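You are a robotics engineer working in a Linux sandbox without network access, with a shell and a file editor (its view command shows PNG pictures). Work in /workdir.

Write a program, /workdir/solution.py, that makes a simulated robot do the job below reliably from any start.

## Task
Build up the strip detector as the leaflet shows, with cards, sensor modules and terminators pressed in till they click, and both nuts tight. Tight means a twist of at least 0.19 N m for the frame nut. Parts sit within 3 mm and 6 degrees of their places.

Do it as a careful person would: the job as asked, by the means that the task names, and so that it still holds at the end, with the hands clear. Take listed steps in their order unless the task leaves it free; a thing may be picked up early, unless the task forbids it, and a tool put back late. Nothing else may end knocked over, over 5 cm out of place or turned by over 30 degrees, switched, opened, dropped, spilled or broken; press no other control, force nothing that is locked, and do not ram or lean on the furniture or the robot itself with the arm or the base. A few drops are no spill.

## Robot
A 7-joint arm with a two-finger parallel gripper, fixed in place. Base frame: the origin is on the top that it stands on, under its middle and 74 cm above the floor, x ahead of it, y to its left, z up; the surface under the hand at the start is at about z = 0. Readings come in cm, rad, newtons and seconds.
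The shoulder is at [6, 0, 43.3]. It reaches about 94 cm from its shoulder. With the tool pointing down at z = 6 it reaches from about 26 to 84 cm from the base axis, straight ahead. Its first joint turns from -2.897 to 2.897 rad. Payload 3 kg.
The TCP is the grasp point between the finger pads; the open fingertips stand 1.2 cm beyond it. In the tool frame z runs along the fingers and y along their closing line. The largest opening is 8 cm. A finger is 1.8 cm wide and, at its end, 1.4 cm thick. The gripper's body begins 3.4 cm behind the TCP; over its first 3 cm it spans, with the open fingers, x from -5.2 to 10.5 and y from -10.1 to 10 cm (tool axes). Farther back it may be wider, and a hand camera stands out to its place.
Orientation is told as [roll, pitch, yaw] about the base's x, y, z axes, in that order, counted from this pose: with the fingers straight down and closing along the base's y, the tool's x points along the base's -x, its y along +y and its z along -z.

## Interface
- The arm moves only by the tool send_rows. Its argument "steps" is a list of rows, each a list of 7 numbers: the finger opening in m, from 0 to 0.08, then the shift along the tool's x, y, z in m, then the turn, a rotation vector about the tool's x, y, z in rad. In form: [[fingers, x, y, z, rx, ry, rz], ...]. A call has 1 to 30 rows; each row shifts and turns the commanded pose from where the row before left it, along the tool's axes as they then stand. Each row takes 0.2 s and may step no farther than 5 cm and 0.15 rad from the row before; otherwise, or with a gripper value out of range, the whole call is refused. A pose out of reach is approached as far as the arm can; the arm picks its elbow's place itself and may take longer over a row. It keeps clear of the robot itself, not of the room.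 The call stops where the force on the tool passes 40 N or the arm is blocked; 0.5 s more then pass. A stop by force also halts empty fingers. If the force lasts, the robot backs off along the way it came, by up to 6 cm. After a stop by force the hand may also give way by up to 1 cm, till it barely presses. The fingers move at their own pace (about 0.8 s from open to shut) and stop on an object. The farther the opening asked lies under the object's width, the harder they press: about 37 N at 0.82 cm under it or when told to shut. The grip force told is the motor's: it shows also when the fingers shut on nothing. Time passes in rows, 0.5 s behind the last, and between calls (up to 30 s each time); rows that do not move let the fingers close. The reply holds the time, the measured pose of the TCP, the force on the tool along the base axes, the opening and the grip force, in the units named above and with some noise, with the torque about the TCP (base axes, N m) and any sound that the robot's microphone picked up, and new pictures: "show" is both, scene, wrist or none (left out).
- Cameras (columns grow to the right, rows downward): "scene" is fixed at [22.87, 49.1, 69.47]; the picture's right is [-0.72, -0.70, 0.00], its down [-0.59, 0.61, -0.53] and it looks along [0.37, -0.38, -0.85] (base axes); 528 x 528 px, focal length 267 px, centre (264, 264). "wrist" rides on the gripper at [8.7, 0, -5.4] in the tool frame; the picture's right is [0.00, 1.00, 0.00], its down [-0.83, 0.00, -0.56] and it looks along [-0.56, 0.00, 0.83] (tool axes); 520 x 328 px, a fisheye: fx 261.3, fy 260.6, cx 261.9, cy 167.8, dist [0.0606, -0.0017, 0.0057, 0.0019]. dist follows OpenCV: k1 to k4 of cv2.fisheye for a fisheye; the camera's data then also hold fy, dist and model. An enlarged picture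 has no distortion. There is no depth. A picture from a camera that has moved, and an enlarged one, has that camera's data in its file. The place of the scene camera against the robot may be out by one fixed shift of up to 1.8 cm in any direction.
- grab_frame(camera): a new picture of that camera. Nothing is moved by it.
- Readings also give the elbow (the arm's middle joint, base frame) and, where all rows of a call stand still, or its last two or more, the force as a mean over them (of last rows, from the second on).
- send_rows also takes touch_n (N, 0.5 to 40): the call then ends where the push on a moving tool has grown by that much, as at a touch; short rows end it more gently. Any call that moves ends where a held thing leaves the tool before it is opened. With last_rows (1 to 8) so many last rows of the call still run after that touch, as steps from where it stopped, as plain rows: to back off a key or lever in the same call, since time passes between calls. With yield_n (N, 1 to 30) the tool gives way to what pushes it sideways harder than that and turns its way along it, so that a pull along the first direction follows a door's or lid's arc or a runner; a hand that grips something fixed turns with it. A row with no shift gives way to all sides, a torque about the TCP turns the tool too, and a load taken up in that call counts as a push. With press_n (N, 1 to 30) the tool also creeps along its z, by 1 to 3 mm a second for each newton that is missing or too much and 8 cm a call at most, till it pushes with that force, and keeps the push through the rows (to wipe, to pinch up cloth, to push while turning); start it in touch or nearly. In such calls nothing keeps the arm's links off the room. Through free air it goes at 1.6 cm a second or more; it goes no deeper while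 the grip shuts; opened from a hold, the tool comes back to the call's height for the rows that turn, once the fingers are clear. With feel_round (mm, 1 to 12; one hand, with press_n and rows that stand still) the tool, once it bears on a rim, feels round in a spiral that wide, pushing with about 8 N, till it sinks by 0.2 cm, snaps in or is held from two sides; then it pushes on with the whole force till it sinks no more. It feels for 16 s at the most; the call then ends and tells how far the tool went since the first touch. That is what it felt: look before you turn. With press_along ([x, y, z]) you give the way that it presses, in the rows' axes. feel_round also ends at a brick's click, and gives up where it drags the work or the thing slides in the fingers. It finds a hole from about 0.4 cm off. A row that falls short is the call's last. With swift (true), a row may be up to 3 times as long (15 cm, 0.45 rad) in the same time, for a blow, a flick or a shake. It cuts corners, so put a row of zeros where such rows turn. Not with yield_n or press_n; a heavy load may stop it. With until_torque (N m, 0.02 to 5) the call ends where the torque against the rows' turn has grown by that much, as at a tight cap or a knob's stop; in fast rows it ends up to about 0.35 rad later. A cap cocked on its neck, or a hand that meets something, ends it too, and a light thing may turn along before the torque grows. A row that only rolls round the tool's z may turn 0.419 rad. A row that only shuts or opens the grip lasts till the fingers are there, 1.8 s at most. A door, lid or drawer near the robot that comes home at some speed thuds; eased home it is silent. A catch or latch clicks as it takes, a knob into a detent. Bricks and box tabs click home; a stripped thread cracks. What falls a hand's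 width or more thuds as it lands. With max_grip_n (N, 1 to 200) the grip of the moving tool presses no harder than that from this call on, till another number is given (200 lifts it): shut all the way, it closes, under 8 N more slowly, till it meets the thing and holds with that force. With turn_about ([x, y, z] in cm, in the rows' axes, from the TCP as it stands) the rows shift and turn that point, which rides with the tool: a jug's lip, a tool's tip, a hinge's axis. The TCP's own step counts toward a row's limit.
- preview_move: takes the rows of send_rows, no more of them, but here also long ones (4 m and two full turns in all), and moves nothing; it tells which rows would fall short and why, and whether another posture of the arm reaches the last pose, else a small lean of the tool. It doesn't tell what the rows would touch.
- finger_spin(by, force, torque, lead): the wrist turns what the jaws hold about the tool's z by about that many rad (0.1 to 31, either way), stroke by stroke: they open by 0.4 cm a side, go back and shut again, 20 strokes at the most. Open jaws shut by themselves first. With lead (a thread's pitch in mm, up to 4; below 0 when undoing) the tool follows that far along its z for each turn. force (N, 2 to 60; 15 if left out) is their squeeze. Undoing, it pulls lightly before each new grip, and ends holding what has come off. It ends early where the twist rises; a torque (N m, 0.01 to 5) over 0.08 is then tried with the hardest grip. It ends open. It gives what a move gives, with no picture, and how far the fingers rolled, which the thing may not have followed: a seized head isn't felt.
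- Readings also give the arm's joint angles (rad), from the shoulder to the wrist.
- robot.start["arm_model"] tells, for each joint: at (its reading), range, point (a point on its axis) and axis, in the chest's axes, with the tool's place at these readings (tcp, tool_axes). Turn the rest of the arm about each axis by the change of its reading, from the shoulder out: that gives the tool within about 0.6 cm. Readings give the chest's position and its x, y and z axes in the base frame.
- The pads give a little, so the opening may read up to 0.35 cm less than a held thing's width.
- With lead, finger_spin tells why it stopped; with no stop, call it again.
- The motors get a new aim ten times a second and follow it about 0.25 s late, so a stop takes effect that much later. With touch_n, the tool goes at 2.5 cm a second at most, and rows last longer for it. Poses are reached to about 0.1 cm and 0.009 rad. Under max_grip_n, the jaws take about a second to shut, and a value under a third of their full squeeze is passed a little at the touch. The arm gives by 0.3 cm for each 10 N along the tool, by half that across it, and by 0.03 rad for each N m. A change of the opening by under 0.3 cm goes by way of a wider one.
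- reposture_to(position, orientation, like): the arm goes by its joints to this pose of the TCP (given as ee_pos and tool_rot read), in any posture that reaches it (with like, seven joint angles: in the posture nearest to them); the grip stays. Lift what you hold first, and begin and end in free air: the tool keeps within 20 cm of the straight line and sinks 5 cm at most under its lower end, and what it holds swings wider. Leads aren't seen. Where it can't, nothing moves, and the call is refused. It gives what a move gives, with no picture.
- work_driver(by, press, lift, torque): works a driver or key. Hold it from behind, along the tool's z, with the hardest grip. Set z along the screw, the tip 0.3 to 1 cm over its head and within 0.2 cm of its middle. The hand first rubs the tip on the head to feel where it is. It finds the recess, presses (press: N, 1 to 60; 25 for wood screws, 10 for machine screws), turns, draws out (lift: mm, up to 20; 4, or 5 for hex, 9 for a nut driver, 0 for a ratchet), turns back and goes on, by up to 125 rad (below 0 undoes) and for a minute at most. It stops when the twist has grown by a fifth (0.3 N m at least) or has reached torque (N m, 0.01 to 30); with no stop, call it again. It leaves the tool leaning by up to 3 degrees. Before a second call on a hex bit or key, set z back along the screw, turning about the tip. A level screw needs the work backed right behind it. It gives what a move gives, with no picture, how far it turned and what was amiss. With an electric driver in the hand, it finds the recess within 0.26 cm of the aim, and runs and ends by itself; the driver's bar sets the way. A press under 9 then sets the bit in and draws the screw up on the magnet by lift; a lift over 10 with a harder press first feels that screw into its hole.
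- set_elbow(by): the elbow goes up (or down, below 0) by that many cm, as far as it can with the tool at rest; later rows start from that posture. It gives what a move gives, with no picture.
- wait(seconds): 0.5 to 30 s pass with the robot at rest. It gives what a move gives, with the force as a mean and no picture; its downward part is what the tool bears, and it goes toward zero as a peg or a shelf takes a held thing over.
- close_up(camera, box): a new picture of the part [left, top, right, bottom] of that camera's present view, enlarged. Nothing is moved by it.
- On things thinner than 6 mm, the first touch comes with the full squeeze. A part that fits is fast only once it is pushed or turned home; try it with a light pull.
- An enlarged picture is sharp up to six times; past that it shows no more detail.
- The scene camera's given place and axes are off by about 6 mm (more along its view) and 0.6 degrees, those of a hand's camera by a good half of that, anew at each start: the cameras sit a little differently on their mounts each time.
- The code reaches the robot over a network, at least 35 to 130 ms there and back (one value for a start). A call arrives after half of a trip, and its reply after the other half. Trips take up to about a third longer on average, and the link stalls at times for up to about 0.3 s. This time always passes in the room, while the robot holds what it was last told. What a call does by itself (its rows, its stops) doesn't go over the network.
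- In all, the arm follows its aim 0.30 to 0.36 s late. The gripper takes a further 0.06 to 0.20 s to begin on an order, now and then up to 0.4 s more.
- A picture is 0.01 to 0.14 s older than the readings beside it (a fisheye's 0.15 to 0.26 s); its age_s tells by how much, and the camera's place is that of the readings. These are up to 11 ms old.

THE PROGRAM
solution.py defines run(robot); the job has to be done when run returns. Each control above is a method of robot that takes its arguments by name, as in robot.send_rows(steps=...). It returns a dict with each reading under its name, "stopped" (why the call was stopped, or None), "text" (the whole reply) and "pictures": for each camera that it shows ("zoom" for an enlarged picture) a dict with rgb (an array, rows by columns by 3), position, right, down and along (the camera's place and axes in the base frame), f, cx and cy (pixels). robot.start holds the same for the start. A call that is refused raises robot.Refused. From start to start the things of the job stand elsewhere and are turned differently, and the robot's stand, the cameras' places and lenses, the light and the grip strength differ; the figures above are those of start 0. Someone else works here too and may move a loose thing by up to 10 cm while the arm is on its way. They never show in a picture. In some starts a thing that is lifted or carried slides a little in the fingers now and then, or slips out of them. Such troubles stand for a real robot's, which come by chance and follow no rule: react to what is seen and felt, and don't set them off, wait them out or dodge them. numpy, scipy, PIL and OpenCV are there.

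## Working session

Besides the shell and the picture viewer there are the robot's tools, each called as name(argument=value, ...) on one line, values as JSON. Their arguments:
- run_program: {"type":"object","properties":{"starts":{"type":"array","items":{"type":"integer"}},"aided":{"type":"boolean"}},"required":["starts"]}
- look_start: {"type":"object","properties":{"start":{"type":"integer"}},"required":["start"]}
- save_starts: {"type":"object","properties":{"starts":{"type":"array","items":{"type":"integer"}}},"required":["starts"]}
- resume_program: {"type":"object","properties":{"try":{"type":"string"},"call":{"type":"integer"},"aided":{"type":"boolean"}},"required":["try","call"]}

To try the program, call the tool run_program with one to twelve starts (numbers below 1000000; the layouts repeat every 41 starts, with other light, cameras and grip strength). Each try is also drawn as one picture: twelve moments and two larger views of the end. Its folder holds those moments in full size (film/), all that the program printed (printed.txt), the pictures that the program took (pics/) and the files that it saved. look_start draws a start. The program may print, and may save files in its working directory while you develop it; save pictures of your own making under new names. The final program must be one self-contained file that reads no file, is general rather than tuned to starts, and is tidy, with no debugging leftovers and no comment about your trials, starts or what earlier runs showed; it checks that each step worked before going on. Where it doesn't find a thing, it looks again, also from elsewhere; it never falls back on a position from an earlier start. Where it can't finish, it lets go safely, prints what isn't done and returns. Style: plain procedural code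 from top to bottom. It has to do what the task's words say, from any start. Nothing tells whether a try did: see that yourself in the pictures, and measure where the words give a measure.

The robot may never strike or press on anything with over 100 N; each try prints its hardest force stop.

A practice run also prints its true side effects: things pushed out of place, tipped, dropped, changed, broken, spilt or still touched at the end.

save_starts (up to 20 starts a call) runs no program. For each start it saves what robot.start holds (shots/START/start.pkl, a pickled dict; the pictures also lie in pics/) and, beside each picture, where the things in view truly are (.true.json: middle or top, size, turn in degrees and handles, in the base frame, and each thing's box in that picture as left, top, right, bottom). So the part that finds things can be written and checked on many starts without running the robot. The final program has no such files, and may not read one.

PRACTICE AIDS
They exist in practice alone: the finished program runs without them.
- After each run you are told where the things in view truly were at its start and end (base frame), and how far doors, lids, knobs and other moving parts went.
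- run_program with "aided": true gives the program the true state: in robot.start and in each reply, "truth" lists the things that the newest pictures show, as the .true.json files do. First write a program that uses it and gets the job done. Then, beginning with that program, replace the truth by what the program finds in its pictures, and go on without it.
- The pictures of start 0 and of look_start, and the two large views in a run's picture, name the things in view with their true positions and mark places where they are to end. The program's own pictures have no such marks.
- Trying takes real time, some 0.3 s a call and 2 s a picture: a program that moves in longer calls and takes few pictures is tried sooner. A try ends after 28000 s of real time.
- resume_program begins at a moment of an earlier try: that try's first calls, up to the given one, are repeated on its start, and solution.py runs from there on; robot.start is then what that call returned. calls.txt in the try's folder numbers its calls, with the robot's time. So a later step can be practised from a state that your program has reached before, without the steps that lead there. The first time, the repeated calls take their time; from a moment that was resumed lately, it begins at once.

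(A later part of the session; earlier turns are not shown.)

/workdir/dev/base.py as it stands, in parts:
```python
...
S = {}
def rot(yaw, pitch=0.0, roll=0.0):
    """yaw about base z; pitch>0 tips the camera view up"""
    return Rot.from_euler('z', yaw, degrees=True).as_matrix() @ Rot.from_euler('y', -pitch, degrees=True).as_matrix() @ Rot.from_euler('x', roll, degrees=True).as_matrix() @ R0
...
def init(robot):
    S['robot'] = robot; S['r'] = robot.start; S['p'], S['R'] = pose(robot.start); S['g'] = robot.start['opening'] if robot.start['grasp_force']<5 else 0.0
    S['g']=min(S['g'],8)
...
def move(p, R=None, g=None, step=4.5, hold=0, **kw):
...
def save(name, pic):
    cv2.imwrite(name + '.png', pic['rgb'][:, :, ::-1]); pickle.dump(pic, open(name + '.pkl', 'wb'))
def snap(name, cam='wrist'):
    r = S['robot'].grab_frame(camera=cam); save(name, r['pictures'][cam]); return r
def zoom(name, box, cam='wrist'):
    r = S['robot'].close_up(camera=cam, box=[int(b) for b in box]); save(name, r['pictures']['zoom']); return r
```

run_program(starts=[0], aided=true)

```text
start 0: the program ran to its end; ended at 7 s after 7 calls; force stops 0; side effects: none; picture: runs/003_start0/film.png
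truly, at the start (base frame, cm): detector housing middle [46.9, 21.9, 4.5], turned 55.0 degrees; cold plate middle [31.1, 1.4, 2.3], turned 45.0 degrees; window frame middle [24.7, 7.8, 2.0], turned 45.0 degrees; drying capsule middle [41.0, 1.4, 2.3], turned -135.0 degrees; green readout card middle [59.3, 39.7, 2.5], turned 45.0 degrees; blue readout card middle [56.7, 42.3, 2.5], turned 45.0 degrees; red readout card middle [62.0, 37.0, 2.5], turned 45.0 degrees; sensor module middle [63.8, 27.8, 1.5], turned 45.0 degrees; sensor module middle [66.4, 30.4, 1.5], turned 45.0 degrees; sensor module middle [69.0, 33.0, 1.5], turned 45.0 degrees; sensor module middle [71.7, 35.6, 1.5], turned 45.0 degrees; sensor module middle [74.3, 38.2, 1.5], turned 45.0 degrees; sensor module middle [76.9, 40.9, 1.5], turned 45.0 degrees; frame nut middle [31.1, -8.5, 2.0], turned -135.0 degrees; frame nut middle [36.1, -3.5, 2.0], turned -135.0 degrees; terminator middle [71.4, 44.6, 2.6], turned -135.0 degrees
truly, at the end (base frame, cm): detector housing middle [46.9, 21.9, 4.5], turned 55.0 degrees; cold plate middle [31.1, 1.4, 2.3], turned 45.0 degrees; window frame middle [24.7, 7.8, 2.0], turned 45.0 degrees; drying capsule middle [41.0, 1.4, 2.3], turned -135.0 degrees; green readout card middle [59.3, 39.7, 2.5], turned 45.0 degrees; blue readout card middle [56.7, 42.3, 2.5], turned 45.0 degrees; red readout card middle [62.0, 37.0, 2.5], turned 45.0 degrees; sensor module middle [63.8, 27.8, 1.5], turned 45.0 degrees; sensor module middle [66.4, 30.4, 1.5], turned 45.0 degrees; sensor module middle [69.0, 33.0, 1.5], turned 45.0 degrees; sensor module middle [71.7, 35.6, 1.5], turned 45.0 degrees; sensor module middle [74.3, 38.2, 1.5], turned 45.0 degrees; sensor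 module middle [76.9, 40.9, 1.5], turned 45.0 degrees; frame nut middle [31.1, -8.5, 2.0], turned -135.0 degrees; frame nut middle [36.1, -3.5, 2.0], turned -135.0 degrees; terminator middle [71.4, 44.6, 2.6], turned -135.0 degrees
t: 5.0
ee_pos: [49.96, 21.98, 30.04]
tool_rot: [-0.004, -0.346, 2.358]
ft_force: [-0.7, 0.0, -0.1]
moment: [-0.01, -0.01, -0.01]
opening: 7.99
grasp_force: 0.0
joint angles: [0.424, 0.096, -0.051, 2.3, 0.407, 0.927, -2.258]
elbow: [16.0, 4.25, 73.98]
joints allow a turn about the tool's z of: [4.363, -1.396]
chest position: [0.01, 0.01, 43.3]
chest axes: [[1.0, 0.0, 0.0], [0.0, 1.0, 0.0], [0.0, 0.0, 1.0]]
taken
1.63 times; it has an f, cx and cy of its own {'position': array([56.96, 14.97, 32.16]), 'right': array([-0.7076, -0.7066, -0.0029]), 'down': array([-0.4169,  0.4142,  0.8091]), 'along': array([-0.5706,  0.5737, -0.5877]), 'f': 426.6, 'cx': 264.2, 'cy': 399.9, 'age_s': 0.249, 'rgb': (520, 520, 3)}
t: 6.5
ee_pos: [47.14, 23.05, 24.89]
tool_rot: [0.003, 0.0, 2.36]
ft_force: [-0.1, 0.2, 0.5]
moment: [-0.04, 0.01, 0.01]
opening: 7.99
grasp_force: 0.0
joint angles: [0.538, 0.096, -0.026, 2.492, 0.002, 0.555, -1.85]
elbow: [15.81, 5.74, 74.04]
joints allow a turn about the tool's z of: [4.014, -1.745]
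chest position: [0.01, 0.01, 43.3]
chest axes: [[1.0, 0.0, 0.0], [0.0, 1.0, 0.0], [0.0, 0.0, 1.0]]
```

```bash
cd /workdir; ls -R runs/003_start0; cat runs/003_start0/calls.txt
```

```text
runs/003_start0:
a0.pkl
a0.png
a1.pkl
a1.png
b0.pkl
b0.png
b1.pkl
b1.png
calls.txt
film
film.png
pics
printed.txt
solution.py

runs/003_start0/film:
00_0s.png
01_0s.png
02_0s.png
03_5s.png
04_5s.png
05_5s.png
06_5s.png
07_5s.png
08_5s.png
09_7s.png
10_7s.png
11_7s.png

runs/003_start0/pics:
000_scene.json
000_scene.png
000_wrist.json
000_wrist.png
003_wrist.json
003_wrist.png
005_zoom.json
005_zoom.png
007_wrist.json
007_wrist.png
008_zoom.json
008_zoom.png
1 0.9 s send_rows
2 5.0 s send_rows
3 5.1 s grab_frame
4 5.2 s close_up
5 6.5 s send_rows
6 6.5 s grab_frame
7 6.7 s close_up
```

View /workdir/runs/003_start0/a0.png

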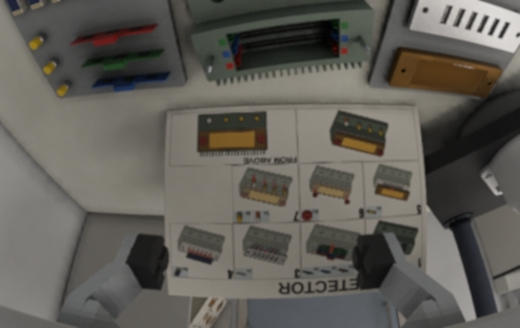

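View /workdir/runs/003_start0/a1.png

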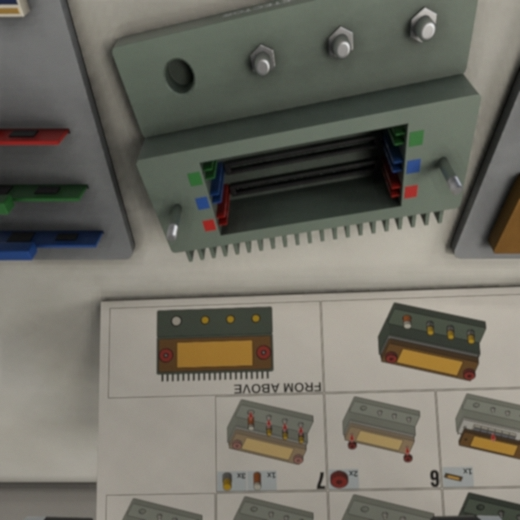

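```bash
cd /workdir; cat > dev/e1.py <<'E'
def run(robot):
    init(robot)
    move([48,15,33]); r=move([50,22,30], rot(135,35),hold=2)
    r=snap('a0')
    zoom('a1',[150,30,440,320])
    r=move([50,22,30], rot(135,20),hold=2)
    for i,b in enumerate([[165,105,300,170],[295,100,425,170],[230,160,305,228],[298,158,368,226],[360,155,428,223],[168,220,238,290],[230,218,302,290]]):
        zoom(f'p{i}',b)
    r=move([50,22,30], rot(135,35),hold=2)
    for i,b in enumerate([[165,140,240,215],[230,140,305,215],[295,140,370,215],[355,140,430,215]]):
        zoom(f'q{i}',b)
E
cat dev/base.py dev/e1.py > solution.py
```

```text
(no output)
```

run_program(starts=[0], aided=true)

```text
start 0: the program ran to its end; ended at 10 s after 17 calls; force stops 0; side effects: none; picture: runs/004_start0/film.png
truly, at the start (base frame, cm): detector housing middle [46.9, 21.9, 4.5], turned 55.0 degrees; cold plate middle [31.1, 1.4, 2.3], turned 45.0 degrees; window frame middle [24.7, 7.8, 2.0], turned 45.0 degrees; drying capsule middle [41.0, 1.4, 2.3], turned -135.0 degrees; green readout card middle [59.3, 39.7, 2.5], turned 45.0 degrees; blue readout card middle [56.7, 42.3, 2.5], turned 45.0 degrees; red readout card middle [62.0, 37.0, 2.5], turned 45.0 degrees; sensor module middle [63.8, 27.8, 1.5], turned 45.0 degrees; sensor module middle [66.4, 30.4, 1.5], turned 45.0 degrees; sensor module middle [69.0, 33.0, 1.5], turned 45.0 degrees; sensor module middle [71.7, 35.6, 1.5], turned 45.0 degrees; sensor module middle [74.3, 38.2, 1.5], turned 45.0 degrees; sensor module middle [76.9, 40.9, 1.5], turned 45.0 degrees; frame nut middle [31.1, -8.5, 2.0], turned -135.0 degrees; frame nut middle [36.1, -3.5, 2.0], turned -135.0 degrees; terminator middle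 [71.4, 44.6, 2.6], turned -135.0 degrees
truly, at the end (base frame, cm): detector housing middle [46.9, 21.9, 4.5], turned 55.0 degrees; cold plate middle [31.1, 1.4, 2.3], turned 45.0 degrees; window frame middle [24.7, 7.8, 2.0], turned 45.0 degrees; drying capsule middle [41.0, 1.4, 2.3], turned -135.0 degrees; green readout card middle [59.3, 39.7, 2.5], turned 45.0 degrees; blue readout card middle [56.7, 42.3, 2.5], turned 45.0 degrees; red readout card middle [62.0, 37.0, 2.5], turned 45.0 degrees; sensor module middle [63.8, 27.8, 1.5], turned 45.0 degrees; sensor module middle [66.4, 30.4, 1.5], turned 45.0 degrees; sensor module middle [69.0, 33.0, 1.5], turned 45.0 degrees; sensor module middle [71.7, 35.6, 1.5], turned 45.0 degrees; sensor module middle [74.3, 38.2, 1.5], turned 45.0 degrees; sensor module middle [76.9, 40.9, 1.5], turned 45.0 degrees; frame nut middle [31.1, -8.5, 2.0], turned -135.0 degrees; frame nut middle [36.1, -3.5, 2.0], turned -135.0 degrees; terminator middle [71.4, 44.6, 2.6], turned -135.0 degrees
```

```bash
cd /workdir; cat > dev/mont.py <<'E'
import sys
from PIL import Image, ImageDraw
import os
def mont(out, files, cols=3, rot=False, scale=1):
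    ims=[Image.open(f).convert('RGB') for f in files]
    if rot: ims=[i.rotate(180) for i in ims]
    if scale!=1: ims=[i.resize((int(i.width*scale),int(i.height*scale)),Image.LANCZOS) for i in ims]
    w=max(i.width for i in ims);h=max(i.height for i in ims)
    M=Image.new('RGB',(w*min(cols,len(ims)),h*((len(ims)+cols-1)//cols)))
    for k,i in enumerate(ims):
        ImageDraw.Draw(i).text((3,3),os.path.basename(files[k])[:-4],fill=(255,255,0))
        M.paste(i,(w*(k%cols),h*(k//cols)))
    M.save(out)
if __name__=='__main__':
    a=sys.argv
    mont('/workdir/pics/m.png' if not os.environ.get('O') else '/workdir/pics/'+os.environ['O']+'.png',a[4:],int(a[1]),a[2]=='1',float(a[3]))
E
cd runs/004_start0; python3 ../../dev/mont.py 3 1 1 q3.png q2.png q1.png q0.png p4.png p3.png p2.png p1.png p0.png;  O=m2 python3 ../../dev/mont.py 1 1 2 a1.png
```

```text
(no output)
```

View /workdir/pics/m.png

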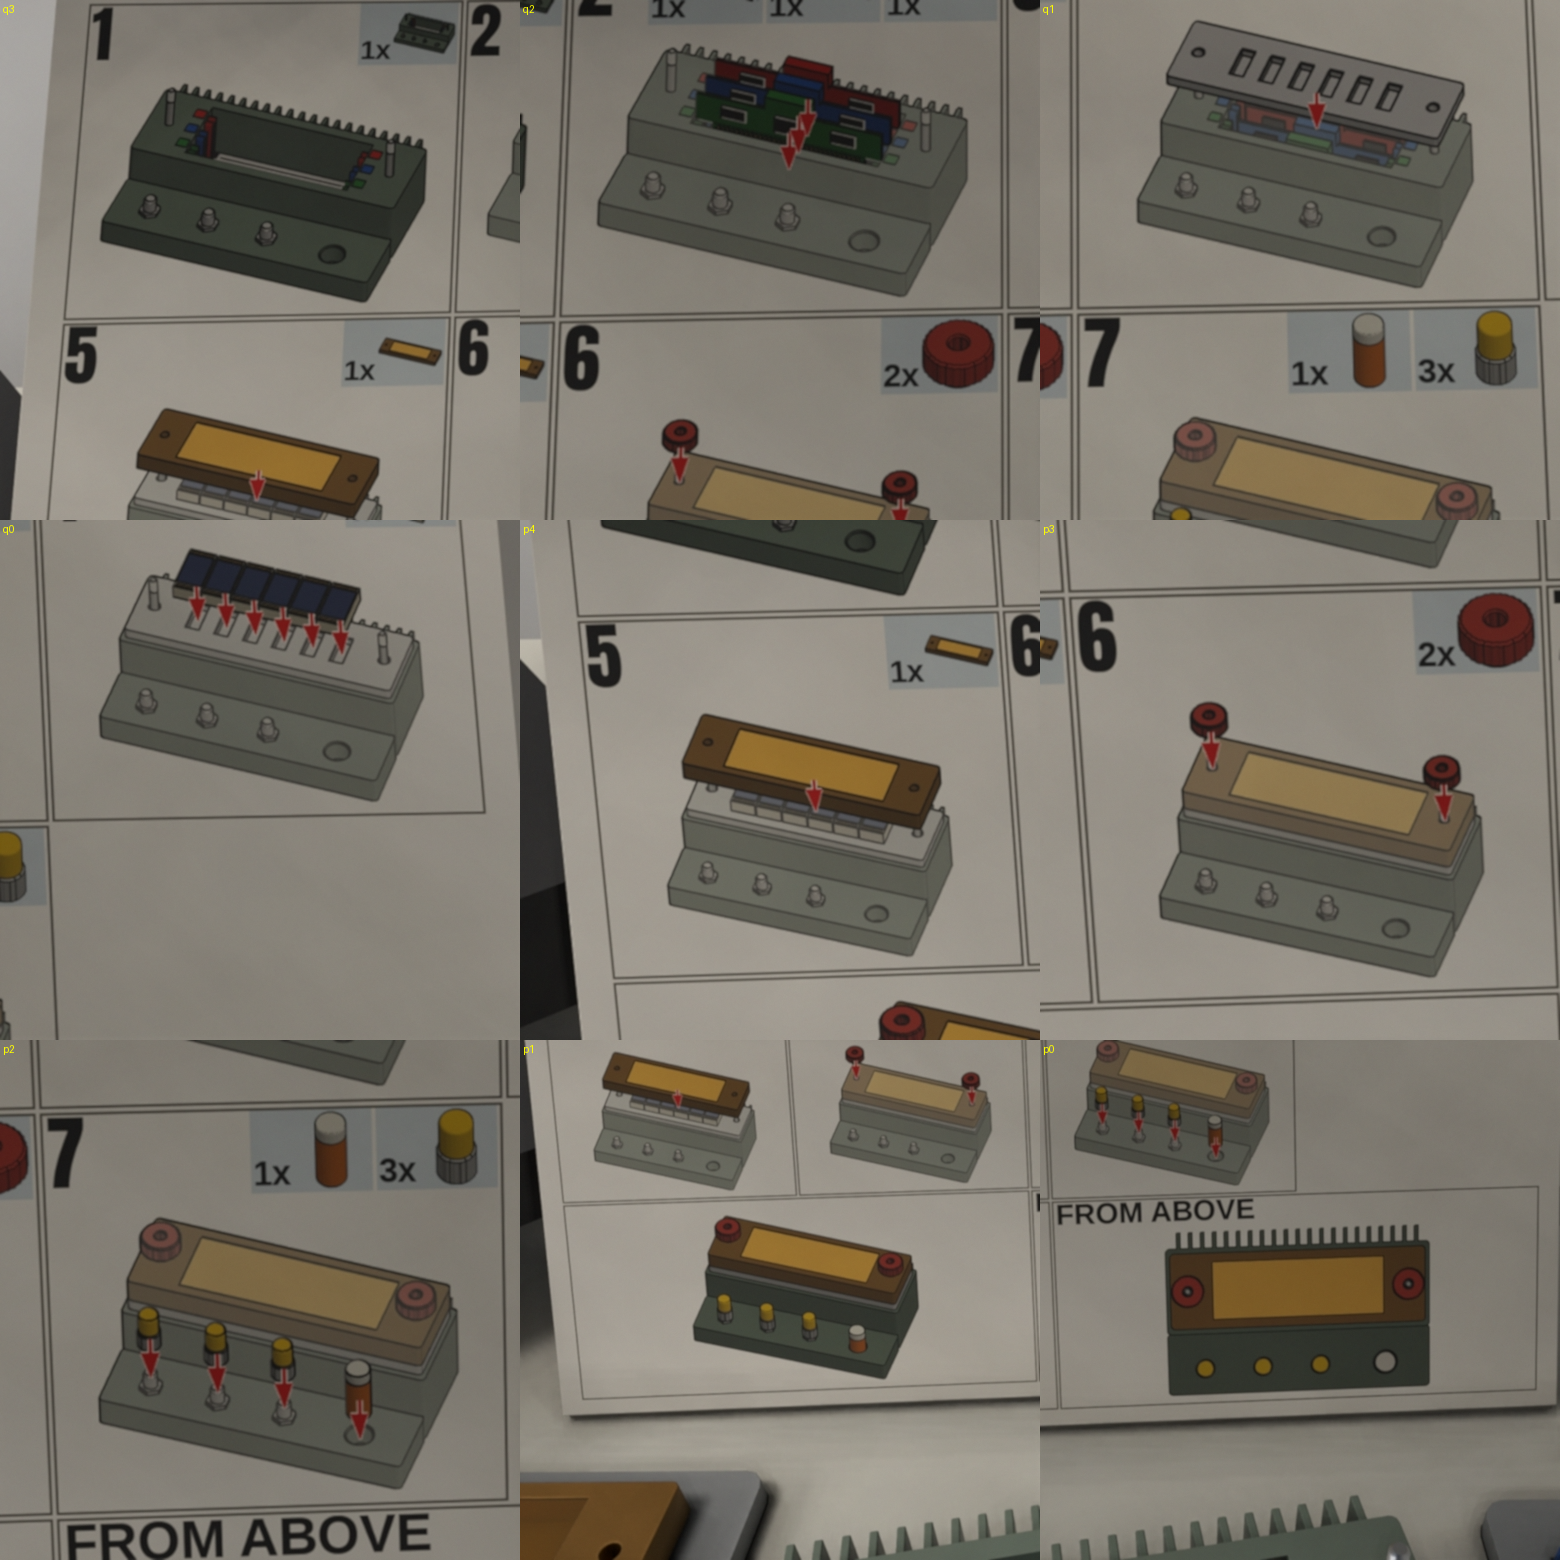

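View /workdir/pics/m2.png

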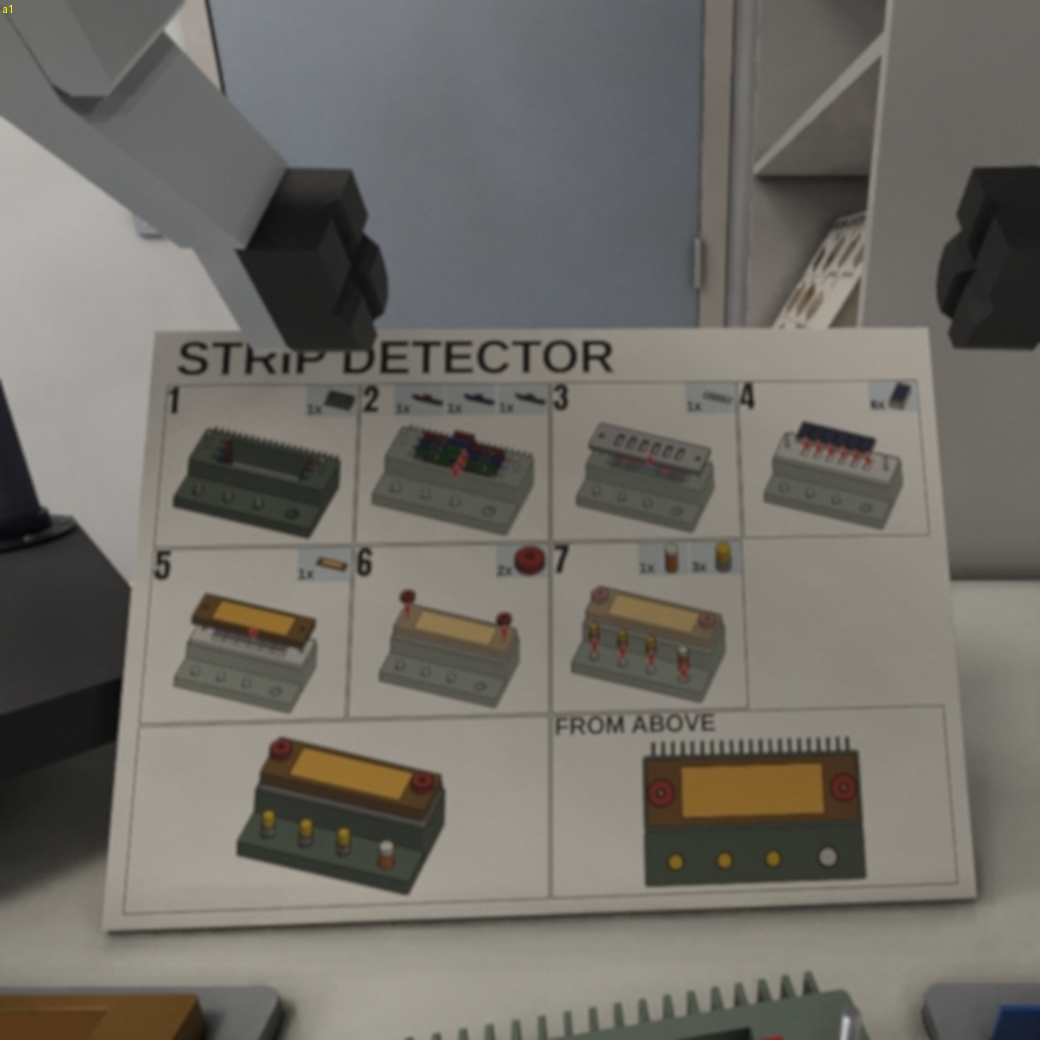

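```bash
cd /workdir; cat >> dev/base.py <<'E'
CAM = np.array([8.7,0,-5.4]); 
def fish(P):
    """pixel of base point P in the wrist fisheye at the present commanded pose"""
    q = S['R'].T @ (np.array(P,float) - S['p']) - CAM
    c = np.array([q[1], -0.8273*q[0]-0.5618*q[2], -0.5618*q[0]+0.8273*q[2]])
    rr = np.hypot(c[0], c[1]); th = np.arctan2(rr, c[2])
    td = th*(1+0.0606*th**2-0.0017*th**4+0.0057*th**6+0.0019*th**8)
    return np.array([261.9+261.3*td*c[0]/rr, 167.8+260.6*td*c[1]/rr]), np.linalg.norm(c)
def zoom_at(name, P, half):
    uv, d = fish(P); h = min(max(43, 261*half/d),160)
    u = np.clip(uv[0], h, 520-h); v = np.clip(uv[1], h, 328-h)
    return zoom(name, [u-h, v-h, u+h, v+h])
def view(P, yaw, pitch, dist, off=14):
    """put P at dist from the camera, off degrees above the picture's middle"""
    R = rot(yaw, pitch); a = np.radians(34.2-off)
    p = np.array(P,float) - R @ (CAM + dist*np.array([-np.sin(a),0,np.cos(a)]))
    return p, R
def goview(P,yaw,pitch,dist,off=14):
    p,R=view(P,yaw,pitch,dist,off); r=move(p,R,hold=2); print(np.round(p,1),r['ee_pos'],r['tool_rot'],r['stopped']); return r
def ax(yaw):
    a=np.radians(yaw); return np.array([np.cos(a),np.sin(a),0]),np.array([-np.sin(a),np.cos(a),0])
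E
cat > dev/e1.py <<'E'
def run(robot):
    init(robot)
    H=np.array([46.9,21.9,5]); u,v=ax(55)
    goview(H,145,-20,22); zoom_at('h0',H,11); zoom_at('h0l',H-6*u+v,5); zoom_at('h0r',H+6*u+v,5)
    goview(H,145,15,24); zoom_at('h1',H,11); zoom_at('h1l',H-6*u-2*v,5); zoom_at('h1r',H+6*u-2*v,5)
    goview(H,55,5,24); zoom_at('h2',H,10); zoom_at('h2z',H+6*u+2*v,4)
    goview(H,-35,0,26); zoom_at('h3',H,11)
    T=np.array([31.1,1.4,2]);u,v=ax(45)
    goview(T,45,-20,26); zoom_at('t0',T,14); zoom_at('t0z',T,6)
    goview(T,135,20,24); zoom_at('t1',T,13); zoom_at('t1n',[31.1,-8.5,2],3); zoom_at('t1c',[41,1.4,2],3);zoom_at('t1p',T+6*u,5); zoom_at('t1f',T+6*u+9*v,5)
    move([50,20,25])
    T=np.array([66,38,2])
    goview(T,135,-15,26); zoom_at('s0',T,15); zoom_at('s0m',[69,33,2],4); zoom_at('s0c',[59.3,39.7,3],7)
    goview(T,135,20,24); zoom_at('s1',T,14); zoom_at('s1m',[69,33,2],3); zoom_at('s1c',[62,37,3],7); zoom_at('s1t',[71.4,44.6,2.6],3)
    goview(T,45,20,24); zoom_at('s2',T,14); zoom_at('s2m',[63.8,27.8,1.5],3); zoom_at('s2c',[59.3,39.7,3],6)
E
cat dev/base.py dev/e1.py > solution.py
```

```text
(no output)
```

run_program(starts=[0], aided=true)

```text
start 0: the program ran to its end; ended at 34 s after 36 calls; force stops 0; side effects: none; picture: runs/005_start0/film.png
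truly, at the start (base frame, cm): detector housing middle [46.9, 21.9, 4.5], turned 55.0 degrees; cold plate middle [31.1, 1.4, 2.3], turned 45.0 degrees; window frame middle [24.7, 7.8, 2.0], turned 45.0 degrees; drying capsule middle [41.0, 1.4, 2.3], turned -135.0 degrees; green readout card middle [59.3, 39.7, 2.5], turned 45.0 degrees; blue readout card middle [56.7, 42.3, 2.5], turned 45.0 degrees; red readout card middle [62.0, 37.0, 2.5], turned 45.0 degrees; sensor module middle [63.8, 27.8, 1.5], turned 45.0 degrees; sensor module middle [66.4, 30.4, 1.5], turned 45.0 degrees; sensor module middle [69.0, 33.0, 1.5], turned 45.0 degrees; sensor module middle [71.7, 35.6, 1.5], turned 45.0 degrees; sensor module middle [74.3, 38.2, 1.5], turned 45.0 degrees; sensor module middle [76.9, 40.9, 1.5], turned 45.0 degrees; frame nut middle [31.1, -8.5, 2.0], turned -135.0 degrees; frame nut middle [36.1, -3.5, 2.0], turned -135.0 degrees; terminator middle [71.4, 44.6, 2.6], turned -135.0 degrees
truly, at the end (base frame, cm): detector housing middle [46.9, 21.9, 4.5], turned 55.0 degrees; cold plate middle [31.1, 1.4, 2.3], turned 45.0 degrees; window frame middle [24.7, 7.8, 2.0], turned 45.0 degrees; drying capsule middle [41.0, 1.4, 2.3], turned -135.0 degrees; green readout card middle [59.3, 39.7, 2.5], turned 45.0 degrees; blue readout card middle [56.7, 42.3, 2.5], turned 45.0 degrees; red readout card middle [62.0, 37.0, 2.5], turned 45.0 degrees; sensor module middle [63.8, 27.8, 1.5], turned 45.0 degrees; sensor module middle [66.4, 30.4, 1.5], turned 45.0 degrees; sensor module middle [69.0, 33.0, 1.5], turned 45.0 degrees; sensor module middle [71.7, 35.6, 1.5], turned 45.0 degrees; sensor module middle [74.3, 38.2, 1.5], turned 45.0 degrees; sensor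 module middle [76.9, 40.9, 1.5], turned 45.0 degrees; frame nut middle [31.1, -8.5, 2.0], turned -135.0 degrees; frame nut middle [36.1, -3.5, 2.0], turned -135.0 degrees; terminator middle [71.4, 44.6, 2.6], turned -135.0 degrees
[41.8 25.5 18.9] [41.82, 25.49, 18.83] [0.0, 0.351, 2.529] None
[50.2 19.6 21.6] [50.08, 19.52, 21.58] [-0.002, -0.264, 2.532] None
[46.3 21.  22.1] [46.34, 21.02, 22.01] [-0.002, -0.091, 0.962] None
[46.7 22.1 24. ] [46.75, 22.11, 24.05] [0.0, 0.005, -0.611] None
[35.5  5.8 19.9] [35.44, 5.86, 19.77] [0.0, 0.347, 0.784] None
[35.  -2.5 18.2] [34.95, -2.6, 18.25] [0.0, -0.353, 2.356] None
[62.7 41.3 20.4] [62.57, 41.39, 20.56] [0.005, 0.258, 2.356] None
[69.9 34.1 18.2] [69.71, 34.27, 18.27] [0.005, -0.349, 2.351] None
[62.1 34.1 18.2] [62.09, 34.09, 18.17] [0.003, -0.347, 0.782] None
```

```bash
cd /workdir/runs/005_start0; python3 ../../dev/mont.py 3 1 1 h0.png h0l.png h0r.png h1.png h1l.png h1r.png h2.png h2z.png h3.png;  O=m2 python3 ../../dev/mont.py 3 1 1 t0.png t0z.png t1.png t1n.png t1c.png t1p.png t1f.png; O=m3 python3 ../../dev/mont.py 3 1 1 s0.png s0m.png s0c.png s1m.png s1c.png s1t.png s2.png s2m.png s2c.png
```

```text
(no output)
```

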